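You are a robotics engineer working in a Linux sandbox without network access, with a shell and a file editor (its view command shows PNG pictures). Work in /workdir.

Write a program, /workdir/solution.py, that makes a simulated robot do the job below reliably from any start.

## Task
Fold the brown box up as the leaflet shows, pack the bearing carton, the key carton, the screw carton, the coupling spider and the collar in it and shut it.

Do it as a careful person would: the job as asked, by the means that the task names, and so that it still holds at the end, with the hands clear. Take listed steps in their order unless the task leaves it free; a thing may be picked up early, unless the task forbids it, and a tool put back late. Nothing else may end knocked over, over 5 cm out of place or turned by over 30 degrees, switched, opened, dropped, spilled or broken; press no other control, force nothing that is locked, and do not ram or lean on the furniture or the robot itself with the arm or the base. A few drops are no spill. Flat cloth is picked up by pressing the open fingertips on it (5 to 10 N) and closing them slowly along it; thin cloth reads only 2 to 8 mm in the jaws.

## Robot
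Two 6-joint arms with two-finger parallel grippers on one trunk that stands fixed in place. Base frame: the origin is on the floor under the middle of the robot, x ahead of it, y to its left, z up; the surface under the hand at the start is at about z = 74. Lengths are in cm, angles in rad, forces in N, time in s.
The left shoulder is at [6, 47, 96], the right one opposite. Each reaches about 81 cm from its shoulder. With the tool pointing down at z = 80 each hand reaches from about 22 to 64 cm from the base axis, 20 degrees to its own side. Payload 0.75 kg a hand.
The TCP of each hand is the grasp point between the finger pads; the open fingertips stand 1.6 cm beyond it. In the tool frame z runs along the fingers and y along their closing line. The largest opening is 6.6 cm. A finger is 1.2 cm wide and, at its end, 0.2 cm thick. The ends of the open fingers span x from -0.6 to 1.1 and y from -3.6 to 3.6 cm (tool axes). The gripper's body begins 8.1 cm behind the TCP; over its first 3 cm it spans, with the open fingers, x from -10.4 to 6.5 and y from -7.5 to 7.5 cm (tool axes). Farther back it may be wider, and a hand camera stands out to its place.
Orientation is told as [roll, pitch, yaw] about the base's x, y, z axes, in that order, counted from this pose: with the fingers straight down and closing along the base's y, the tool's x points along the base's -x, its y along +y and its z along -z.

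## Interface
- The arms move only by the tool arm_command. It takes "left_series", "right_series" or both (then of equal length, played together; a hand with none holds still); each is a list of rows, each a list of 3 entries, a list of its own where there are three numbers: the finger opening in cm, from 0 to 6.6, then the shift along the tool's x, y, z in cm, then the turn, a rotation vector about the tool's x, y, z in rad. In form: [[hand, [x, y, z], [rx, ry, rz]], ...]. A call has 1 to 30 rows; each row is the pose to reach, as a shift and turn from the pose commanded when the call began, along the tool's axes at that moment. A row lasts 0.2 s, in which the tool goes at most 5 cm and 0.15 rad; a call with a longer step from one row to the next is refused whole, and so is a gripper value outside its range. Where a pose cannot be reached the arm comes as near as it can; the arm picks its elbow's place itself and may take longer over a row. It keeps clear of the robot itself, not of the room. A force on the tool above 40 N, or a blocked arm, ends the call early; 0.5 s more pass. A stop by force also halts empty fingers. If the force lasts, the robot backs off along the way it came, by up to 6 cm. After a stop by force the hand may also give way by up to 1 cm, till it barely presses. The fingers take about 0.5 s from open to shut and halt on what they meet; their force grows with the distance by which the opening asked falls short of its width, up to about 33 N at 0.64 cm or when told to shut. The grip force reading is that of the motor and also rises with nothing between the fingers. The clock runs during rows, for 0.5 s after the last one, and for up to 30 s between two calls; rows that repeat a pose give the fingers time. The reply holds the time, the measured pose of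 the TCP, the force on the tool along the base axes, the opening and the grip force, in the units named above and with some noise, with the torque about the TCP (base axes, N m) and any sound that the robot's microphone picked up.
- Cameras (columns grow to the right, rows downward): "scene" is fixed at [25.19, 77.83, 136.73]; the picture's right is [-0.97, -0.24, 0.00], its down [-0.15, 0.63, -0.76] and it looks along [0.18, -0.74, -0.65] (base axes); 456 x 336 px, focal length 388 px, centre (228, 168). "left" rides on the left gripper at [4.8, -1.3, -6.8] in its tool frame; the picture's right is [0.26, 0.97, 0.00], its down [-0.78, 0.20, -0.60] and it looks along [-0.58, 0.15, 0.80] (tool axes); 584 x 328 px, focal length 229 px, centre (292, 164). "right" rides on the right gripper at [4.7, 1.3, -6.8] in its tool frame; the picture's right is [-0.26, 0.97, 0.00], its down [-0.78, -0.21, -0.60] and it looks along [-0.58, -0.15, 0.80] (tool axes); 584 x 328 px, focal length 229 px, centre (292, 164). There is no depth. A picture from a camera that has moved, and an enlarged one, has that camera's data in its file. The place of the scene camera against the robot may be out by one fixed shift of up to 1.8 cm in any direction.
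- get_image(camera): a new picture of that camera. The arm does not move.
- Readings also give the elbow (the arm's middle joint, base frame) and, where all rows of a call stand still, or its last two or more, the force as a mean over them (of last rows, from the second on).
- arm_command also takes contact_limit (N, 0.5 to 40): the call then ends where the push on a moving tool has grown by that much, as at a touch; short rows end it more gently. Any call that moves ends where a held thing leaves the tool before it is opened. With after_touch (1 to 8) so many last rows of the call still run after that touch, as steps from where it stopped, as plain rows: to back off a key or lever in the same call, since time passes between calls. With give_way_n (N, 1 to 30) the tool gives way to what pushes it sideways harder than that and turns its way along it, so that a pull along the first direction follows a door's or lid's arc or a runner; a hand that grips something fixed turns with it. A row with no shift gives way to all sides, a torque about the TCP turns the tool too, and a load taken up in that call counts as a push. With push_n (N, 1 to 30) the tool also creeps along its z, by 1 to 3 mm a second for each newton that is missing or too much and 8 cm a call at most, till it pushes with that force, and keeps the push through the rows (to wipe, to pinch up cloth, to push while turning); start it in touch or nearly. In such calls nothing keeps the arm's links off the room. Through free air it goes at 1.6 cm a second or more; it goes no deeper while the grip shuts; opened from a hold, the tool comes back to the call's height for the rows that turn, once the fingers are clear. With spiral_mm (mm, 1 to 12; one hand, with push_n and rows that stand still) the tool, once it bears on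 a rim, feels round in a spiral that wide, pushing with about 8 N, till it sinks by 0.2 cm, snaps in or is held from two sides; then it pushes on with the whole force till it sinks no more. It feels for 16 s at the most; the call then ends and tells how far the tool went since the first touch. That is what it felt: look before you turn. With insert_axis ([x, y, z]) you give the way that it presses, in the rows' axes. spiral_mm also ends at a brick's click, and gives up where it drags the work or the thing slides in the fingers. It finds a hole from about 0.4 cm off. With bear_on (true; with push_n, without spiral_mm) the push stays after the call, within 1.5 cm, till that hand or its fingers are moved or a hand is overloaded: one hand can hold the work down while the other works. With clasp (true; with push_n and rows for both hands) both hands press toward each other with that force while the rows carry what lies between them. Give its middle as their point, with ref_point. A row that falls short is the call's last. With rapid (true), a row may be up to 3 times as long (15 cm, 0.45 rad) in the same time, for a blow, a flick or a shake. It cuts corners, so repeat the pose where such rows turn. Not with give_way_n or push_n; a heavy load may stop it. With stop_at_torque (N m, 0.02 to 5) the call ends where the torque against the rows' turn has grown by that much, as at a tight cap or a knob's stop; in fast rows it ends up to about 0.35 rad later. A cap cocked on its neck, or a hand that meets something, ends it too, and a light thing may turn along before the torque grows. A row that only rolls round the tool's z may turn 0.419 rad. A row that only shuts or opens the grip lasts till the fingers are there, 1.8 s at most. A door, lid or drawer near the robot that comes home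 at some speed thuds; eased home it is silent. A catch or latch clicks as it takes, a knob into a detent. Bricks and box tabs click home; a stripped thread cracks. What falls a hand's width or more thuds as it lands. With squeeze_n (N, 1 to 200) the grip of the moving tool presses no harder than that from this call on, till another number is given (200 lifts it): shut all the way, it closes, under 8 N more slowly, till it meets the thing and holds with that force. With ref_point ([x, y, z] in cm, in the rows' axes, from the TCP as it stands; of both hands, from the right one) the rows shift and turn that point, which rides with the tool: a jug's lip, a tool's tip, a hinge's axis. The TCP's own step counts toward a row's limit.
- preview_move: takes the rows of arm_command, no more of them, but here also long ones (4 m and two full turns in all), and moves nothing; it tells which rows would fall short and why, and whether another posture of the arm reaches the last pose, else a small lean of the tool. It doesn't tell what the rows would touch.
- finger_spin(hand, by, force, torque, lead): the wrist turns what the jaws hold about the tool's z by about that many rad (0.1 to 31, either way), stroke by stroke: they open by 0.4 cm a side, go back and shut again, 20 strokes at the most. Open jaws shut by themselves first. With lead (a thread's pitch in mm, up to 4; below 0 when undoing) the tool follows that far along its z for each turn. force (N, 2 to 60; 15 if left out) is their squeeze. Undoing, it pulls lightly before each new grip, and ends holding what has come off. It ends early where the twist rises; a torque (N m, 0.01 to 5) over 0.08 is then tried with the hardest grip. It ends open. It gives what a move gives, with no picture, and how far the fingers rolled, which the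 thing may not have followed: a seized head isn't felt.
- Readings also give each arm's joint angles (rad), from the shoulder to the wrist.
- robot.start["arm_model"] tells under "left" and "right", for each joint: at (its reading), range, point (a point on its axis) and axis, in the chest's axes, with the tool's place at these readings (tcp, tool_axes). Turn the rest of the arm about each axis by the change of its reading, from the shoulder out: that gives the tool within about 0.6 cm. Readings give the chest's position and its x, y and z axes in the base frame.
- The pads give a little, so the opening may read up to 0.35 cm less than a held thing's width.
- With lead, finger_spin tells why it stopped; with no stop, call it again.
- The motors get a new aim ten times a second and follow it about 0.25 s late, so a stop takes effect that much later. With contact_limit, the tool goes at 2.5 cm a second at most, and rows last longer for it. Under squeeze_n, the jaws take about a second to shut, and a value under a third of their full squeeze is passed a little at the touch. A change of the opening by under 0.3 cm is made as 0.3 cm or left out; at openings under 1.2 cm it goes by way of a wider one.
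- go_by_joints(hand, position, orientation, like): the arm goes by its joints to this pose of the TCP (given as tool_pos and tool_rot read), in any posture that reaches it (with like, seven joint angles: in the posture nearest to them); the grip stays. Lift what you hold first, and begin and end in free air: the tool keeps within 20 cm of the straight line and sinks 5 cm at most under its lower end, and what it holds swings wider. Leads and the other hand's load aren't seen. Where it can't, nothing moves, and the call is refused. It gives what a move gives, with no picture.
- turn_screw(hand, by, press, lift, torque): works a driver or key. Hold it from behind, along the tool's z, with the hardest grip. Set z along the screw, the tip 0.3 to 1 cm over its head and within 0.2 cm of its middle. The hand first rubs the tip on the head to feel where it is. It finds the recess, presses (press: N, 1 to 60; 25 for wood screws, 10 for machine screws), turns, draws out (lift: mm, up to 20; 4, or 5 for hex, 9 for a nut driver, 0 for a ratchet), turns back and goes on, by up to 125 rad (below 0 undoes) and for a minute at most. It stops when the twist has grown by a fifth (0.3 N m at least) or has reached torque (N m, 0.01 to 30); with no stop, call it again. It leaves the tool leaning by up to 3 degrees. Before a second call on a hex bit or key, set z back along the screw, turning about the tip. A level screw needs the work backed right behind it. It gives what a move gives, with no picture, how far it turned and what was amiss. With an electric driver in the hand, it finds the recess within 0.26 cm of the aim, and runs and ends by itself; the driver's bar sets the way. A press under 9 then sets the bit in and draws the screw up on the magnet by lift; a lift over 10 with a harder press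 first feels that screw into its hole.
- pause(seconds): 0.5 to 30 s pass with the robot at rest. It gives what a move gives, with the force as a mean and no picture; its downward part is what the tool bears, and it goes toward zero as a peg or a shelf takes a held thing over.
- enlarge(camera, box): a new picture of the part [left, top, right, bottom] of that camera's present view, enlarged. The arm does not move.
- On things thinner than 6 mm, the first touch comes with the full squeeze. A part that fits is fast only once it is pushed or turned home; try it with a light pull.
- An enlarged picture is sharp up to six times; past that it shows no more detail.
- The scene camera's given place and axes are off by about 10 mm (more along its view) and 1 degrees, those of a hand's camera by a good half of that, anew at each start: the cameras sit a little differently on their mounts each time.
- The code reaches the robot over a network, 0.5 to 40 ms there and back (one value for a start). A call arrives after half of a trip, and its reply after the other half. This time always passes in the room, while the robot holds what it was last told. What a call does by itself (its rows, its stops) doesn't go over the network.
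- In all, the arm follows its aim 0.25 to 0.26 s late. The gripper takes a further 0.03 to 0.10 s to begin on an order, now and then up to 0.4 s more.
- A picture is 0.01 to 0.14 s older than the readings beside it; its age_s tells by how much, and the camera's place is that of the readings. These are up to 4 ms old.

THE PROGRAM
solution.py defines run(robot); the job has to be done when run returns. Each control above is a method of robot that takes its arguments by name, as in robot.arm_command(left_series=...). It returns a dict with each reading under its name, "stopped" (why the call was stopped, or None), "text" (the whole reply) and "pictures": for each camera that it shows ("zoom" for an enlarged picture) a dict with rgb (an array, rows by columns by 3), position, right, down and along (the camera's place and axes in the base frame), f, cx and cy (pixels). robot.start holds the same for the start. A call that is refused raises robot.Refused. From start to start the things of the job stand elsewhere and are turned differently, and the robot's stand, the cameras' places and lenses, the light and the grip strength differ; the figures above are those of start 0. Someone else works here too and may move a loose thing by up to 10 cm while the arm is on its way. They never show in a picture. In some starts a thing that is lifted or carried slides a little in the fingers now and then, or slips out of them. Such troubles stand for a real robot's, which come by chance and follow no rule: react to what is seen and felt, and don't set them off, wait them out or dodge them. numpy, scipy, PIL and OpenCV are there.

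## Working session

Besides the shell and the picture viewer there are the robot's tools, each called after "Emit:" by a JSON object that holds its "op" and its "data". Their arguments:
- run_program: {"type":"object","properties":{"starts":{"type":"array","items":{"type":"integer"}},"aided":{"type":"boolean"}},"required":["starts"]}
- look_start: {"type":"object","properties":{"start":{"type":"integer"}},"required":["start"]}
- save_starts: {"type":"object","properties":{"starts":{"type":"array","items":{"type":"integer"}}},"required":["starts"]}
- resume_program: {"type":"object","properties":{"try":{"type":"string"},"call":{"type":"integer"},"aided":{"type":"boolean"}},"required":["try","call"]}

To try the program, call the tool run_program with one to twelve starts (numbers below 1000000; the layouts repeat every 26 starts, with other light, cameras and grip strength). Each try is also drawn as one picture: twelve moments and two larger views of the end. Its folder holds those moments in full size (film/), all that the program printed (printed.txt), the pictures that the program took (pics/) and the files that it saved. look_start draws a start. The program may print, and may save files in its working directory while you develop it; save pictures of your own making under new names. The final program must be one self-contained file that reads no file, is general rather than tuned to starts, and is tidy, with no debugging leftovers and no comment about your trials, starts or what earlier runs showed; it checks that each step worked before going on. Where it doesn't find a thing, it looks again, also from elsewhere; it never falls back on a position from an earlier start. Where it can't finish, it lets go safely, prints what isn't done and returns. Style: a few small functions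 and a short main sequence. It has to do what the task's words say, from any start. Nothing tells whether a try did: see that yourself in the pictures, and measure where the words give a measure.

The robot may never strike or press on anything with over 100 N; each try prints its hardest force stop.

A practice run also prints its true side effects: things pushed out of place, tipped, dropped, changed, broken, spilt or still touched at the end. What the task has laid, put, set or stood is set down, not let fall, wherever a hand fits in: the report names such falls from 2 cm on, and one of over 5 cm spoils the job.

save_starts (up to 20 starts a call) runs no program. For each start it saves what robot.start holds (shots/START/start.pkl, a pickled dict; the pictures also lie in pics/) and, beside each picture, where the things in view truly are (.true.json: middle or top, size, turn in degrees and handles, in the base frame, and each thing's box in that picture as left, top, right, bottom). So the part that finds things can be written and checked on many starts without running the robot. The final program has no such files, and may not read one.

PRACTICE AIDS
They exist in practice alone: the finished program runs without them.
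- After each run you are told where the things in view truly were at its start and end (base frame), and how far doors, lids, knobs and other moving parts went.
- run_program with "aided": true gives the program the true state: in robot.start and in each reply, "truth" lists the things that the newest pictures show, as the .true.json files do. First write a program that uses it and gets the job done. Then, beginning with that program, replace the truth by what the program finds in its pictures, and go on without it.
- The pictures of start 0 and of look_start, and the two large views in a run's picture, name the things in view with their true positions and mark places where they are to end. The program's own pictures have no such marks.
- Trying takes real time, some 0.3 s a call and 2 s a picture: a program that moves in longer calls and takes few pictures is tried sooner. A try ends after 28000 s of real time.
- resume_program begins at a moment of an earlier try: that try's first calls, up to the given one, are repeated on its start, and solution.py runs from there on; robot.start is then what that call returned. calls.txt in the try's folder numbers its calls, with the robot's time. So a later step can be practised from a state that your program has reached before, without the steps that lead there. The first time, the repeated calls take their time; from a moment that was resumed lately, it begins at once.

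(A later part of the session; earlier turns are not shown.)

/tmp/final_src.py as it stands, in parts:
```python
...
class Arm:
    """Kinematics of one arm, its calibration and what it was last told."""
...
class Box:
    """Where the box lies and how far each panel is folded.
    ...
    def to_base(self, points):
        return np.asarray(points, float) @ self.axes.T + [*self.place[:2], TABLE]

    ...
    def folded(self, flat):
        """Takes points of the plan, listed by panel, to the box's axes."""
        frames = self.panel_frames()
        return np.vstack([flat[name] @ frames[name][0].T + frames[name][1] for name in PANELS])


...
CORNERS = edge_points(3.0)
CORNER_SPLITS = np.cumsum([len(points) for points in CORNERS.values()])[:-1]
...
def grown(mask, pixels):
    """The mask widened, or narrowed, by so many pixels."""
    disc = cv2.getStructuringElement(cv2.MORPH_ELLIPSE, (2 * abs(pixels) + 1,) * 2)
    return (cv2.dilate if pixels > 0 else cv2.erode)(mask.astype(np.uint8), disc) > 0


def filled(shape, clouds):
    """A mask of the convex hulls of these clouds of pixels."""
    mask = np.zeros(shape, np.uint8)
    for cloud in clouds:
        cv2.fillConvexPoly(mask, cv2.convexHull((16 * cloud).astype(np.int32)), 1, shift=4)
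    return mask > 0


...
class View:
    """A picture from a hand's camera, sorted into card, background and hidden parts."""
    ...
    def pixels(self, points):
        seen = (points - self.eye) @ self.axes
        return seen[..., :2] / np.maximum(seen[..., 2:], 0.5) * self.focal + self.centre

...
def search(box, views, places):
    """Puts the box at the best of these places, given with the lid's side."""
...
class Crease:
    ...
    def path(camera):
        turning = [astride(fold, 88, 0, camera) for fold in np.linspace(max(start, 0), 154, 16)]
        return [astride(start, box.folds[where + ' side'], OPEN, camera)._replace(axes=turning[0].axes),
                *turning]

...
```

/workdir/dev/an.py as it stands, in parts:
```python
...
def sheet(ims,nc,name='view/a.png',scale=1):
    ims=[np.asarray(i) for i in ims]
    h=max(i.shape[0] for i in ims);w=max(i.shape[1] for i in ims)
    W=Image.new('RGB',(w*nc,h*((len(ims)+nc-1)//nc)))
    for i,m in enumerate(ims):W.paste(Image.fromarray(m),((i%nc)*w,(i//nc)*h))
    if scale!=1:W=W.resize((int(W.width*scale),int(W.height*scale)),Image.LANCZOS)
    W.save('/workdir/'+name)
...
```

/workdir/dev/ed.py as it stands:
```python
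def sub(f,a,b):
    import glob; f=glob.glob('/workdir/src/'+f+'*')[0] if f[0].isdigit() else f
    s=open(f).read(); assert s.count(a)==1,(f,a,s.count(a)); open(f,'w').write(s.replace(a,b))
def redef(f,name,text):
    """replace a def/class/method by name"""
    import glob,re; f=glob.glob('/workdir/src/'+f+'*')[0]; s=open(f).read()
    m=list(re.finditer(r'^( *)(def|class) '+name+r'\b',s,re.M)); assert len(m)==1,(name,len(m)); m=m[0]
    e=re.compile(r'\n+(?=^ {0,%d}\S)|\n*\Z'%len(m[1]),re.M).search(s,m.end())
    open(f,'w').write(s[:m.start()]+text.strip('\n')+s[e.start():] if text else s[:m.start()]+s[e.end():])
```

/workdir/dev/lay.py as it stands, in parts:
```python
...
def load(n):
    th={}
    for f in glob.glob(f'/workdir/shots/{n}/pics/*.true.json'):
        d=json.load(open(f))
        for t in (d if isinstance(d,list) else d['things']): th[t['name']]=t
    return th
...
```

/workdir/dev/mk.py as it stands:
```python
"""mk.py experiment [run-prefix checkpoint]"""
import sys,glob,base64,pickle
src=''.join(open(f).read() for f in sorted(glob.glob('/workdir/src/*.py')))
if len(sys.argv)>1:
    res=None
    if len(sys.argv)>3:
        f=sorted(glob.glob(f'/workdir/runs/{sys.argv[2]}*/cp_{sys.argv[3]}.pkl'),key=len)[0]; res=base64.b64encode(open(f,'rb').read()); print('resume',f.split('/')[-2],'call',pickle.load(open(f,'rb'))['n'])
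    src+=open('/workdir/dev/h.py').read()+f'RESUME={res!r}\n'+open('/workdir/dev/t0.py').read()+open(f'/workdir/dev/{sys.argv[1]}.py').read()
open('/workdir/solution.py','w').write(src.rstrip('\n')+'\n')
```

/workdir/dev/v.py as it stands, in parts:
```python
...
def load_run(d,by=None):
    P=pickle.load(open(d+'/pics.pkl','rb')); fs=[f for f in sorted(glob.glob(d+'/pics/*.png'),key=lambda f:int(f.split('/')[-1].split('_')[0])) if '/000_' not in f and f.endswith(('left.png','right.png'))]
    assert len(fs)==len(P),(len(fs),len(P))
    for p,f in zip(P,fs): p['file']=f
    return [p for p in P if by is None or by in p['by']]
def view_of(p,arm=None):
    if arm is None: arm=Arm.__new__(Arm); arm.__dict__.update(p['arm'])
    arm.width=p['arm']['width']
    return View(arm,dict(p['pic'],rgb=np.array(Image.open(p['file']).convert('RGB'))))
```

```bash
cd /workdir && cat > dev/casts.py <<'E'
import sys; sys.path.insert(0,'/workdir/dev')
from v import *
from lay import load
R=[]
for d in sorted(glob.glob('/workdir/shots/*'),key=lambda d:int(d.split('/')[-1])):
    n=int(d.split('/')[-1]); s=pickle.load(open(d+'/start.pkl','rb')); b=load(n)['brown box']; b=Box([*b['centre'][:2],(b['yaw']+90)%180-90],1 if abs(b['yaw'])<90 else -1)
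    for h in('left','right'):
        a=Arm(h,s); v=View(a,s['pictures'][h])
        body=filled(v.shape,np.split(v.pixels(b.to_base(b.folded(CORNERS))),CORNER_SPLITS))
        r,g,bl=np.moveaxis(np.log(v.rgb+8),2,0); sh=np.dstack([v.rgb.mean(2),r-bl,g-(r+bl)/2])
        c=grown(body,-15)&~v.hidden; m=grown(body,30)&~grown(body,15)&~v.hidden
        if c.sum()>1500 and m.sum()>500: R.append((n,h,np.median(sh[c],0),np.median(sh[m],0),a.card_shade,(v.rgb[c][:,0]>248).mean()))
C=np.array([r[2] for r in R]); M=np.array([r[3] for r in R]); print(len(R))
for nm,X in(('card',C),('mat',M),('diff',np.c_[M[:,0]/C[:,0],(M-C)[:,1:]])): print(nm,np.percentile(X,[0,5,50,95,100],axis=0).T,X.std(0))
for r in R:
    if abs(r[2][1]-r[4][1])>.04 or r[5]>.1 or (r[3]-r[2])[1]>-.38: print(*r)
E
python dev/casts.py; python - <<'E'
import sys; sys.path.insert(0,'/workdir/dev')
from v import *
P=load_run('/workdir/runs/082_start47')
for p in P[13:26:3]:
    v=view_of(p); b=Box(*p['true'][:2]); body=filled(v.shape,np.split(v.pixels(b.to_base(b.folded(CORNERS))),CORNER_SPLITS))
    r,g,bl=np.moveaxis(np.log(v.rgb+8),2,0); sh=np.dstack([v.rgb.mean(2),r-bl,g-(r+bl)/2]);c=grown(body,-15)&~v.hidden; m=grown(body,30)&~grown(body,15)&~v.hidden
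    print(np.median(sh[c],0),np.median(sh[m],0),(v.rgb[c][:,0]>248).mean())
E
```

```text
86
card [[116.65 141.15 171.47 204.1  232.67]
 [  0.24   0.34   0.47   0.57   0.59]
 [  0.03   0.04   0.06   0.09   0.1 ]] [20.07  0.07  0.01]
mat [[ 86.35 108.31 129.89 156.64 175.66]
 [ -0.36  -0.26  -0.14  -0.02   0.07]
 [ -0.02  -0.02   0.     0.03   0.12]] [15.9   0.08  0.02]
diff [[ 0.68  0.7   0.76  0.82  0.86]
 [-0.65 -0.64 -0.6  -0.53 -0.24]
 [-0.08 -0.06 -0.06 -0.04  0.06]] [0.04 0.05 0.01]
7 right [205.76   0.48   0.07] [156.25  -0.04   0.  ] [184.28   0.52   0.06] 0.6349878934624698
8 left [193.65   0.54   0.06] [158.38  -0.04  -0.  ] [183.04   0.55   0.06] 0.4374445167781263
9 left [212.74   0.41   0.08] [157.46  -0.08  -0.  ] [165.     0.47   0.06] 0.7827613104524181
10 right [186.9    0.53   0.04] [141.32  -0.05  -0.02] [176.01   0.53   0.04] 0.30799940854650304
23 right [201.76   0.4    0.05] [152.94  -0.15   0.  ] [192.79   0.42   0.05] 0.3402782890377678
200 right [232.67   0.25   0.1 ] [175.66   0.01   0.03] [165.     0.47   0.06] 0.9816352201257862
202 right [201.36   0.36   0.04] [155.33  -0.2    0.  ] [197.53   0.36   0.04] 0.21292325190152359
208 right [208.04   0.45   0.06] [147.1   -0.09  -0.  ] [179.38   0.5    0.05] 0.7040436616224262
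213 right [181.38   0.24   0.06] [140.97  -0.36   0.02] [165.     0.47   0.06] 0.0
217 left [200.96   0.49   0.09] [157.61  -0.09   0.03] [191.82   0.49   0.09] 0.44323065902578795
218 right [204.89   0.49   0.07] [156.77  -0.06   0.  ] [185.52   0.53   0.06] 0.6590781162048909
219 right [196.51   0.48   0.06] [152.5   -0.11  -0.  ] [188.27   0.49   0.06] 0.35591313154045234
[182.38   0.67   0.05] [131.57   0.09  -0.  ] 0.30425114453891433
[174.27   0.67   0.05] [121.56   0.1   -0.  ] 0.015136076083726064
[191.65   0.65   0.06] [141.39   0.08  -0.  ] 0.7273838630806846
[191.12   0.65   0.06] [132.63   0.09   0.  ] 0.6058034638755789
[178.69   0.68   0.06] [128.57   0.1    0.  ] 0.34675344331769337
```

```bash
cd /workdir && python - <<'E'
import sys; sys.path.insert(0,'dev')
from ed import *
redef('30','measure_colours','''
    def measure_colours(self, rgb):
        """Brightness and two shades of colour, all against the lit card.

        The grey mat, which never glares, tells roughly how the card looks to this camera.
        """
        self.rgb = cv2.GaussianBlur(rgb.astype(np.float32), (0, 0), 0.8)
        red, green, blue = np.moveaxis(np.log(self.rgb + 8), 2, 0)
        light, warmth, green = self.rgb.mean(2), red - blue, green - (red + blue) / 2
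        shades, shade = np.dstack([light, warmth, green]), self.arm.card_shade
        glaring = self.rgb[..., 0] > 248
        mat = (light > 75) & (light < 210) & (warmth < shade[1] - 0.3) & (np.abs(green) < 0.06)
        if mat.mean() > 0.05:
            shade = np.median(shades[mat], 0) * [1.32, 1, 1] + [0, 0.59, 0.06]
        card = (light > 90) & (np.abs(shades - shade)[..., 1:] < [0.17, 0.07]).all(2) & ~glaring
        if card.mean() > 0.03:
            shade = np.median(shades[card], 0)
        shades[glaring & (light > 205) & (warmth > 0.1), 1:] = shade[1:]
        self.light, self.arm.card_shade = light / shade[0], shade
        self.warmth, self.green = np.moveaxis(shades - shade, 2, 0)[1:]
''')
E
python dev/casts.py | tail -12; python dev/recal.py 082_start47; cat dev/relook.py dev/tparts.py
```

```text
 [-0.08 -0.06 -0.06 -0.04  0.06]] [0.04 0.05 0.01]
7 right [205.76   0.48   0.07] [156.25  -0.04   0.  ] [181.14   0.53   0.06] 0.6349878934624698
8 left [193.65   0.54   0.06] [158.37  -0.04  -0.  ] [181.03   0.56   0.06] 0.43746116289391923
9 left [212.74   0.41   0.08] [157.46  -0.08  -0.  ] [182.78   0.51   0.06] 0.7827613104524181
10 right [186.9    0.53   0.04] [141.32  -0.05  -0.02] [175.64   0.54   0.04] 0.30799940854650304
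23 right [201.76   0.4    0.05] [152.94  -0.15   0.  ] [192.78   0.42   0.05] 0.3402782890377678
200 right [232.67   0.25   0.1 ] [176.04   0.01   0.03] [211.2    0.46   0.07] 0.9816352201257862
202 right [201.36   0.36   0.04] [155.33  -0.2    0.  ] [197.48   0.36   0.04] 0.21292325190152359
208 right [208.04   0.45   0.06] [147.1   -0.09  -0.  ] [175.4    0.51   0.06] 0.7040803671090164
217 left [200.96   0.49   0.09] [157.61  -0.09   0.03] [191.55   0.5    0.09] 0.44323065902578795
218 right [204.89   0.49   0.07] [156.77  -0.06   0.  ] [181.74   0.55   0.06] 0.6590170085042522
219 right [196.51   0.48   0.06] [152.5   -0.11  -0.  ] [188.01   0.49   0.06] 0.35591313154045234
082_start47 98 98 98 98 99 95 97 97 97 89 91 99 99 97 94 98 94 96 98 96 96 89 98 95 82 94 
    True [ 0.35 -0.44 -0.39] [-0.3  0.4 -0.3 -0.6 -2.4 -3.2] [ 0.5  0.3 -0.2 -2.6 -0.4 -2.6] [ 0.47 -0.17 -1.32] [-0.77 -0.04  0.91]
082_start47 97 97 97 97 98 98 97 97 98 89 99 97 99 96 98 96 89 98 98 94 98 96 97 97 96 98 98 98 98 89 98 95 97 97 98 87 93 96 98 x 93 99 96 98 98 94 98 98 98 95 87 99 
    True [ 0.31 -0.43 -0.44] [-0.3  0.5 -0.4 -0.7 -2.3 -2.5] [ 0.5  0.2 -0.2 -2.6 -0.4 -2.2] [ 0.4  -0.25 -1.39] [-0.79 -0.05  0.92]
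import sys; sys.path.insert(0,'/workdir/dev')
from v import *
for d in sorted(glob.glob(f'/workdir/runs/{sys.argv[1]}*')):
    P=load_run(d,'look'); O={int(l.split()[0]):l.split() for l in open(d+'/out.txt') if ' LOOK ' in l}; print(d[-11:],end=': ')
    SH={'front wall':'fw','inner wall':'iw','flap':'flap','far side':'fs','near side':'ns','far front ear':'ffe','near front ear':'nfe','far back ear':'fbe','near back ear':'nbe','far wing':'fwg','near wing':'nwg','back wall':'bw','lid':'lid'}
    for n,l in O.items():
        loose=tuple(k for k in PANELS if SH.get(k) in l); ps=[p for p in P if n-1<=p['n']<=n]
        if not loose: continue
        b=Box(ps[0]['box'][0],ps[0]['box'][1]); b.folds.update(ps[0]['box'][2]); recognise(b,[view_of(p) for p in ps],loose)
        print(*[f"{SH[k]} {b.folds[k]:.0f}/{l[l.index(SH[k])+1].split('/')[1]}" for k in loose if abs(b.folds[k]-float(l[l.index(SH[k])+1].split('/')[1].strip('?')))>3.5],end=';')
    print()
import sys; sys.path.insert(0,'/workdir/dev')
from v import *
from multiprocessing import Pool
cv2.setNumThreads(0)
def one(p):
    v=view_of(p); b=Box(p['box'][0],p['box'][1]); th={t['name']:t for t in p['truth'] or []}; R=[]; t0=time.process_time()
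    for name in PARTS:
        q,pl=spot_part(v,b,name); t=th.get(name,dict(centre=[0,0,0],foot_top_z=[0],yaw=0)); tp=np.array([*(t['centre'][:2]+(p['box'][0]-p['true'][0])[:2]),t['foot_top_z'][0],t['yaw']]); C=part_corners(name,tp).reshape(-1,3); px=v.pixels(C); vis=(~sample(v.fingers,px,True)).mean()*(name in th)
        a,e=b.from_base(C),b.from_base(v.eye); x=a+(e-a)*(4.9-a[:,2:])/(e[2]-a[:,2:]); vis*=((np.abs(a[:,:2]).max(1)<8.2)==(np.abs(x[:,:2]).max(1)<8.2)).all()
        e=np.full(4,np.nan) if pl is None else pl-tp; s=PARTS[name].symmetry; e[3]=(e[3]+s/2)%s-s/2
        c=(px if pl is None or q<.5 else v.pixels(part_corners(name,pl))).reshape(-1,2).mean(0); im=cv2.resize(cv2.getRectSubPix(np.uint8(v.rgb),(64,64),tuple(map(float,np.clip(c,0,600)))),None,fx=1.5,fy=1.5)
        if pl is not None: cv2.polylines(im,[cv2.convexHull(np.int32((v.pixels(part_corners(name,pl)).reshape(-1,2)-c+32)*1.5))],True,(255,255,0))
        cv2.putText(im,'%s %.2f'%(name[:3],q),(1,10),0,.4,(0,255,255)); cv2.putText(im,'%s %d'%(p['file'].split('start')[1].split('/')[0],p['n']),(1,93),0,.35,(0,255,255))
        R.append((name,vis,q,e,np.linalg.norm(v.eye-tp[:3]),im,time.process_time()-t0))
    return R
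P=[p for d in sorted(glob.glob(f'/workdir/runs/{sys.argv[1]}*')) for p in load_run(d) if set(sys.argv[2].split(','))&set(p['by'])][::int(sys.argv[3])]
R=sum(Pool(2).map(one,P),[]); print(len(R)//5,'views, s per view',np.mean([r[6] for r in R[4::5]])); bad=[]
for name in PARTS:
    X=sorted([r for r in R if r[0]==name],key=lambda r:r[2]); good=[r for r in X if r[1]==1 and r[4]<42]; ok=[r for r in X if r[2]>.75 and np.hypot(*r[3][:2])<1.8]; wrong=[r for r in X if r[2]>.5 and np.hypot(*r[3][:2])>1.8][::-1]
    print(name,'q',np.percentile([r[2] for r in good] or [0],[0,5,20,50]),len(good),'err',np.abs([r[3] for r in ok] or [0]).max(0),len(ok),'wrong',len(wrong),np.array([r[2] for r in wrong[:4]]))
    bad+=[r[5] for r in wrong[:6]+[r for r in good if r[2]<.75][:6]]
if bad: sheet(bad,12)
```

```bash
cd /workdir; grep -n 'mat = ' src/30_sight.py; ls runs | tail -3; grep -E ' pinch_up ' runs/082_start49/full.txt | awk '$1>640 && $1<1110' | cut -c1-110 | head -60
```

```text
106:        mat = (light > 75) & (light < 210) & (warmth < shade[1] - 0.3) & (np.abs(green) < 0.06)
082_start49
082_start50
082_start51
688 pinch_up l e[-0.1 0.0 -0.0] F[-4 5 4] w4.98 g0 @39.9 -13.9 -1.7
689 pinch_up l e[0.3 -0.0 -0.0] F[-3 2 22] w4.96 g0 
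690 pinch_up l e[0.4 0.1 -0.1] F[-3 2 22] w4.97 g0 
691 pinch_up l e[0.7 0.1 -0.0] F[3 -3 16] w4.05 g0 @40.3 -13.9 -2.7
692 pinch_up l e[0.6 0.3 -0.4] F[-5 2 21] w2.73 g0 
693 pinch_up l e[-0.1 0.0 -0.1] F[5 -5 -3] w6.59 g0 @40.6 -14.2 -5.1
740 pinch_up l e[-0.4 -0.2 -0.0] F[-6 4 4] w5.01 g0 
741 pinch_up l e[0.0 -0.2 -0.0] F[-4 2 22] w5.00 g0 
742 pinch_up l e[0.4 0.0 -0.1] F[-3 3 20] w4.98 g0 @40.0 -14.0 -3.4
743 pinch_up l e[0.7 0.1 -0.0] F[1 -2 16] w4.12 g0 @40.3 -14.0 -3.4
744 pinch_up l e[0.6 0.2 -0.4] F[-4 2 19] w2.69 g0 
745 pinch_up l e[0.0 0.0 -0.2] F[4 -5 -4] w6.57 g0 @40.6 -14.3 -6.2
792 pinch_up l e[-0.4 -0.2 -0.0] F[-5 6 5] w5.01 g1 @39.8 -14.0 -3.4
793 pinch_up l e[0.0 -0.2 -0.0] F[-3 1 28] w4.98 g0 
794 pinch_up l e[0.3 0.1 -0.1] F[-4 2 25] w4.98 g0 
795 pinch_up l e[0.7 0.3 0.0] F[3 -3 18] w4.26 g0 @40.0 -13.9 -4.3
796 pinch_up l e[0.6 0.4 -0.4] F[-5 3 24] w2.67 g0 
797 pinch_up l e[0.1 0.0 -0.1] F[5 -5 -3] w6.58 g0 @40.4 -14.4 -6.5
880 pinch_up l e[-0.3 0.1 -0.0] F[-4 6 5] w5.00 g0 @40.0 -14.0 -2.7
881 pinch_up l e[0.0 0.1 -0.0] F[-5 4 18] w5.00 g1 
882 pinch_up l e[0.4 0.1 -0.1] F[-3 2 16] w4.98 g0 
883 pinch_up l e[0.7 0.2 -0.0] F[3 -4 10] w4.13 g0 @40.4 -14.0 -3.4
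884 pinch_up l e[0.7 0.3 -0.4] F[-6 2 16] w2.76 g0 
885 pinch_up l e[0.0 0.0 -0.2] F[5 -5 -4] w6.59 g0 @40.8 -14.4 -5.8
932 pinch_up l e[-0.2 -0.1 -0.0] F[-4 5 3] w5.01 g1 @39.9 -14.1 -3.4
933 pinch_up l e[0.0 -0.1 -0.0] F[-6 4 26] w5.03 g0 
934 pinch_up l e[0.4 0.0 -0.0] F[-3 1 21] w4.98 g0 
935 pinch_up l e[0.9 0.2 0.0] F[2 -3 15] w4.26 g0 @40.2 -14.1 -4.7
936 pinch_up l e[0.9 0.3 -0.4] F[-4 3 21] w2.72 g0 
937 pinch_up l e[0.0 0.0 -0.1] F[5 -4 -4] w6.57 g0 @40.4 -14.5 -6.8
1020 pinch_up l e[-0.1 -0.0 0.0] F[-4 4 3] w5.00 g0 @39.9 -14.1 -3.3
1021 pinch_up l e[-0.0 -0.0 -0.1] F[-6 5 25] w5.01 g0 
1022 pinch_up l e[0.4 0.1 -0.1] F[-3 2 21] w4.98 g0 @40.0 -14.1 -4.3
1023 pinch_up l e[0.8 0.3 -0.0] F[2 -2 14] w4.07 g0 
1024 pinch_up l e[0.8 0.4 -0.4] F[-4 2 19] w2.73 g0 @40.1 -14.1 -5.3
1025 pinch_up l e[-0.0 0.1 -0.2] F[3 -5 -4] w6.59 g0 @40.4 -14.6 -7.0
1090 pinch_up l e[-0.2 -0.1 0.0] F[-5 4 3] w5.03 g0 
1091 pinch_up l e[0.3 0.0 -0.0] F[-2 2 25] w4.97 g0 @40.0 -14.1 -3.7
1092 pinch_up l e[0.4 0.1 -0.1] F[-3 2 24] w4.98 g0 
1093 pinch_up l e[0.7 0.1 -0.0] F[2 -3 18] w4.07 g0 @40.3 -14.1 -4.1
1094 pinch_up l e[0.6 0.2 -0.0] F[-7 4 27] w3.54 g19 nwg=39
1095 pinch_up l e[-0.0 0.1 -0.1] F[4 -4 -3] w6.59 g0 nwg=16 @40.6 -14.3 -5.5
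```

```bash
cd /workdir && grep -E 'LOOK|glance' runs/082_start49/out.txt | awk '($1>640 && $1<1110)' | cut -c1-110; grep -E '^(46[6-9]|47[0-6]) ' runs/082_start50/full.txt | cut -c1-130
```

```text
645 LOOK 0.97 @ 33.5 -8.8 2.1 err 0.06 0.06 0.09 fwg 96/96 trim -0.21 -0.00
663 LOOK 0.91 @ 39.2 -12.8 0.3 err 0.03 0.09 0.33 trim -0.20 -0.02
681 LOOK 0.98 @ 39.8 -13.8 -0.4 err 0.09 0.04 0.22 trim -0.21 0.02
697 LOOK 0.98 @ 40.7 -14.1 -5.2 err 0.08 0.06 0.02 nwg -2/0 trim -0.09 0.02
715 LOOK 0.99 @ 39.9 -13.8 -3.0 err 0.05 0.05 0.28 trim -0.26 0.03
733 LOOK 0.98 @ 39.8 -13.8 -1.9 err 0.12 0.10 0.07 trim -0.25 0.03
749 LOOK 0.99 @ 40.7 -14.3 -6.0 err 0.08 0.04 -0.09 nwg -2/0 trim -0.10 0.03
767 LOOK 0.98 @ 39.9 -13.9 -3.0 err 0.11 0.03 -0.32 trim -0.24 0.05
785 LOOK 0.98 @ 39.8 -13.8 -2.3 err 0.09 0.08 -0.34 trim -0.25 0.01
801 LOOK 0.99 @ 40.5 -14.3 -6.6 err 0.08 0.07 0.05 nwg -2/0 trim -0.09 0.01
819 LOOK 0.98 @ 40.0 -14.0 -4.1 err 0.02 0.12 0.60 trim -0.26 0.03
837 LOOK 0.98 @ 40.0 -14.1 -3.7 err 0.09 0.07 0.30 trim -0.24 0.03
855 LOOK 0.98 @ 39.9 -14.0 -2.7 err 0.06 0.11 -0.02 trim -0.25 0.02
873 LOOK 0.98 @ 39.9 -13.9 -1.6 err 0.04 0.13 0.44 trim -0.26 0.03
889 LOOK 0.99 @ 40.9 -14.4 -5.8 err 0.08 0.04 0.08 nwg -1/0 trim -0.09 0.03
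907 LOOK 0.98 @ 39.9 -14.0 -2.7 err 0.03 0.05 0.54 trim -0.27 0.03
925 LOOK 0.97 @ 39.9 -13.9 -2.0 err 0.06 0.05 -0.07 trim -0.24 0.03
941 LOOK 0.99 @ 40.5 -14.4 -6.5 err 0.05 0.10 0.11 nwg -1/0 trim -0.11 0.03
959 LOOK 0.99 @ 40.0 -14.1 -4.3 err 0.03 0.08 0.32 trim -0.27 0.03
977 LOOK 0.98 @ 39.9 -14.1 -3.6 err 0.09 0.11 -0.24 trim -0.24 0.04
995 LOOK 0.98 @ 39.9 -14.0 -3.2 err 0.07 0.06 0.11 trim -0.23 0.04
1013 LOOK 0.98 @ 39.8 -13.9 -2.2 err 0.06 0.07 -0.26 trim -0.26 0.03
1029 LOOK 0.98 @ 40.4 -14.5 -7.0 err -0.01 0.10 0.34 nwg -1/0 trim -0.08 0.03
1047 LOOK 0.99 @ 40.1 -14.3 -5.0 err 0.02 0.12 0.27 trim -0.26 0.03
1065 LOOK 0.98 @ 40.0 -14.2 -4.3 err 0.03 0.11 0.40 trim -0.25 0.03
1083 LOOK 0.98 @ 39.8 -13.9 -2.1 err -0.00 0.11 0.57 trim -0.27 0.03
1099 LOOK 0.99 @ 40.6 -14.2 -5.1 err 0.05 0.11 0.20 nwg 17/16 trim -0.11 0.03
468 approach l e[-0.0 -0.0 -0.1] F[-6 4 -0] w4.99 g0 
469 land l e[0.1 0.1 0.0] F[1 -0 2] w4.99 g0 
470 land l e[0.1 0.1 0.0] F[-3 2 14] w4.95 g0 
471 pinch_up l e[0.4 0.3 0.1] F[7 -3 -1] w5.03 g1 
472 pinch_up l e[-0.0 0.3 -0.0] F[3 -0 19] w4.99 g0 
473 pinch_up l e[0.0 0.3 -0.1] F[7 -2 19] w4.99 g0 
474 pinch_up l e[-0.2 0.3 0.1] F[6 -1 4] w4.45 g1 @34.4 -8.0 0.0 stopped in row 2 (left hand): the force on the tool passed its li
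475 let_go l e[0.0 0.0 0.0] F[-1 0 -3] w6.40 g0 
476 let_go l e[0.1 -0.3 0.7] F[0 -0 -3] w6.40 g0 
```

```bash
cd /workdir && cat > dev/pst.py <<'E'
import glob,re,sys,collections
T=collections.defaultdict(list)
for d in sorted(glob.glob('/workdir/runs/*')):
    if not int(sys.argv[1])<=int(d.split('/')[-1][:3])<=int(sys.argv[2]) or not glob.glob(d+'/out.txt'): continue
    c=collections.Counter(); done=set()
    for l in open(d+'/out.txt'):
        m=re.search(r'LOOK.* err \S+ \S+ \S+ (ns|fs|iw|fwg|nwg|flap) (-?\d+)/',l)
        if m and m[1] not in done:
            c[m[1]]+=1
            if int(m[2])>9: done.add(m[1])
    for k,v in c.items(): T[k].append(v)
for k,v in T.items(): print(k,*v)
E
python dev/pst.py 74 82
```

```text
ns 1 2 1 1 2 1 1 1 2 1 1 1 3 1 1 1 1 1 1 1 1 1 1 1 1 1 1 1 1 1 1
fs 1 2 2 1 1 1 4 2 1 2 1 1 2 1 1 1 2 1 2 1 1 1 2 1 3 1 1 1 4 2 1
iw 1 1 1 1 1 1 2 2 1 1 1 1 1 1 1 1 1 1 1 1 1 1 2 1 1 1 1 1 1 1 1
fwg 2 2 2 1 3 2 2 1 2 4 1 1 1 2 1 2 1 1 1 2 2 1 1 2 1 2 2 1
nwg 1 1 1 1 1 1 1 1 1 1 1 1 1 1 1 1 1 1 1 1 1 1 1 1 1 7 1 1
flap 1 1 1 1 1 1 1 1 1 1 2 1 1 1 1 1 1 1 1 1 1 1 1 1 1 1 1 1
```

Emit:
{"op": "save_starts", "data": {"starts": [220,221,222,223,224,225,226,227,228,229,230,231,232,233,234,235,236,237,238,239]}}

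```text
shots/220: start.pkl, pics/000_scene.true.json, pics/000_right.true.json, pics/000_left.true.json
shots/221: start.pkl, pics/000_scene.true.json, pics/000_right.true.json, pics/000_left.true.json
shots/222: start.pkl, pics/000_scene.true.json, pics/000_right.true.json, pics/000_left.true.json
shots/223: start.pkl, pics/000_scene.true.json, pics/000_right.true.json, pics/000_left.true.json
shots/224: start.pkl, pics/000_scene.true.json, pics/000_right.true.json, pics/000_left.true.json
shots/225: start.pkl, pics/000_scene.true.json, pics/000_right.true.json, pics/000_left.true.json
shots/226: start.pkl, pics/000_scene.true.json, pics/000_right.true.json, pics/000_left.true.json
shots/227: start.pkl, pics/000_scene.true.json, pics/000_right.true.json, pics/000_left.true.json
shots/228: start.pkl, pics/000_scene.true.json, pics/000_right.true.json, pics/000_left.true.json
shots/229: start.pkl, pics/000_scene.true.json, pics/000_right.true.json, pics/000_left.true.json
shots/230: start.pkl, pics/000_scene.true.json, pics/000_right.true.json, pics/000_left.true.json
shots/231: start.pkl, pics/000_scene.true.json, pics/000_right.true.json, pics/000_left.true.json
shots/232: start.pkl, pics/000_scene.true.json, pics/000_right.true.json, pics/000_left.true.json
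shots/233: start.pkl, pics/000_scene.true.json, pics/000_right.true.json, pics/000_left.true.json
shots/234: start.pkl, pics/000_scene.true.json, pics/000_right.true.json, pics/000_left.true.json
shots/235: start.pkl, pics/000_scene.true.json, pics/000_right.true.json, pics/000_left.true.json
shots/236: start.pkl, pics/000_scene.true.json, pics/000_right.true.json, pics/000_left.true.json
shots/237: start.pkl, pics/000_scene.true.json, pics/000_right.true.json, pics/000_left.true.json
shots/238: start.pkl, pics/000_scene.true.json, pics/000_right.true.json, pics/000_left.true.json
shots/239: start.pkl, pics/000_scene.true.json, pics/000_right.true.json, pics/000_left.true.json
```

Emit:
{"op": "save_starts", "data": {"starts": [240,241,242,243,244,245,246,247,248,249,250,251,252,253,254,255,256,257,258,259]}}

```text
shots/240: start.pkl, pics/000_scene.true.json, pics/000_right.true.json, pics/000_left.true.json
shots/241: start.pkl, pics/000_scene.true.json, pics/000_right.true.json, pics/000_left.true.json
shots/242: start.pkl, pics/000_scene.true.json, pics/000_right.true.json, pics/000_left.true.json
shots/243: start.pkl, pics/000_scene.true.json, pics/000_right.true.json, pics/000_left.true.json
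shots/244: start.pkl, pics/000_scene.true.json, pics/000_right.true.json, pics/000_left.true.json
shots/245: start.pkl, pics/000_scene.true.json, pics/000_right.true.json, pics/000_left.true.json
shots/246: start.pkl, pics/000_scene.true.json, pics/000_right.true.json, pics/000_left.true.json
shots/247: start.pkl, pics/000_scene.true.json, pics/000_right.true.json, pics/000_left.true.json
shots/248: start.pkl, pics/000_scene.true.json, pics/000_right.true.json, pics/000_left.true.json
shots/249: start.pkl, pics/000_scene.true.json, pics/000_right.true.json, pics/000_left.true.json
shots/250: start.pkl, pics/000_scene.true.json, pics/000_right.true.json, pics/000_left.true.json
shots/251: start.pkl, pics/000_scene.true.json, pics/000_right.true.json, pics/000_left.true.json
shots/252: start.pkl, pics/000_scene.true.json, pics/000_right.true.json, pics/000_left.true.json
shots/253: start.pkl, pics/000_scene.true.json, pics/000_right.true.json, pics/000_left.true.json
shots/254: start.pkl, pics/000_scene.true.json, pics/000_right.true.json, pics/000_left.true.json
shots/255: start.pkl, pics/000_scene.true.json, pics/000_right.true.json, pics/000_left.true.json
shots/256: start.pkl, pics/000_scene.true.json, pics/000_right.true.json, pics/000_left.true.json
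shots/257: start.pkl, pics/000_scene.true.json, pics/000_right.true.json, pics/000_left.true.json
shots/258: start.pkl, pics/000_scene.true.json, pics/000_right.true.json, pics/000_left.true.json
shots/259: start.pkl, pics/000_scene.true.json, pics/000_right.true.json, pics/000_left.true.json
```

```bash
cd /workdir && cat >> dev/casts.py <<'E'
print('---')
for i,nm in enumerate(('light','warmth','green')):
    S=sorted(R,key=lambda r:r[2][i]); print(nm,*[f'{r[0]}{r[1][0]}:{r[2][i]:.2f}' for r in S[:5]+S[-5:]])
ims=[]
for r in [sorted(R,key=lambda r:r[2][i])[j] for i,j in((0,0),(0,1),(0,-1),(0,-2),(1,0),(1,-1))]:
    n,h=r[:2]; s=pickle.load(open(f'/workdir/shots/{n}/start.pkl','rb')); v=View(Arm(h,s),s['pictures'][h]); im=np.uint8(v.rgb); x=np.round(v.edges).astype(int).clip(0,[583,327]); im[x[:,1],x[:,0]]=(255,0,0); im=np.ascontiguousarray(im); cv2.putText(im,f'{n}{h}',(4,320),0,.6,(0,255,0),1); ims.append(cv2.resize(im,None,fx=.7,fy=.7,interpolation=cv2.INTER_AREA))
sheet(ims,3)
E
python dev/casts.py | sed -n '/---/,$p'
```

```text
---
light 19r:116.65 233l:127.45 209l:132.37 257r:136.77 238l:138.53 208r:208.04 9l:212.74 247r:220.27 252r:220.64 200r:232.67
warmth 213r:0.24 200r:0.25 234r:0.26 12l:0.28 20l:0.32 11l:0.59 226l:0.60 246l:0.61 243r:0.62 243l:0.67
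green 255r:0.02 234r:0.02 234l:0.03 241l:0.03 226l:0.03 11l:0.09 217l:0.09 200r:0.10 12l:0.10 247r:0.13
```

View /workdir/view/a.png

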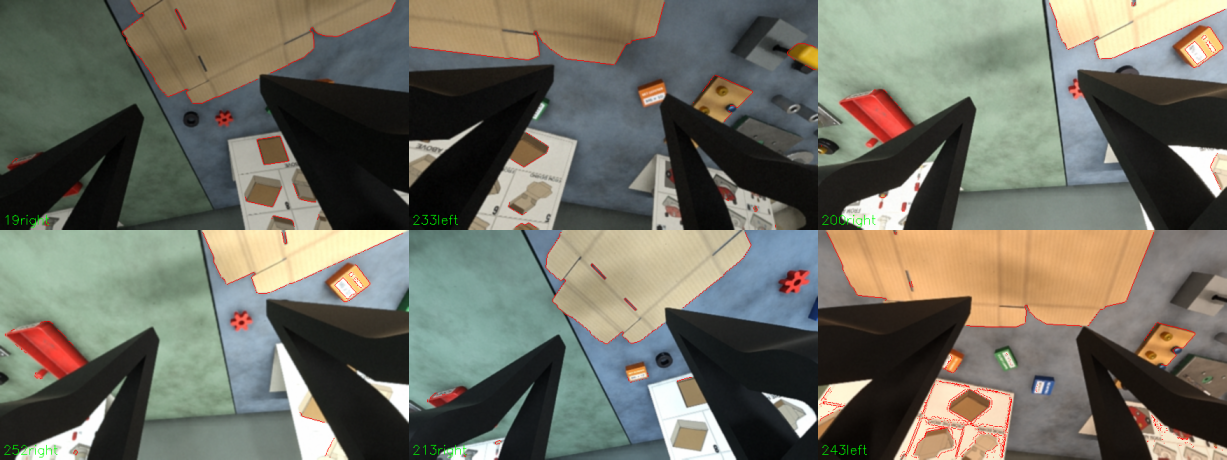

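```bash
cd /workdir && python dev/mk.py t7
```

```text
(no output)
```

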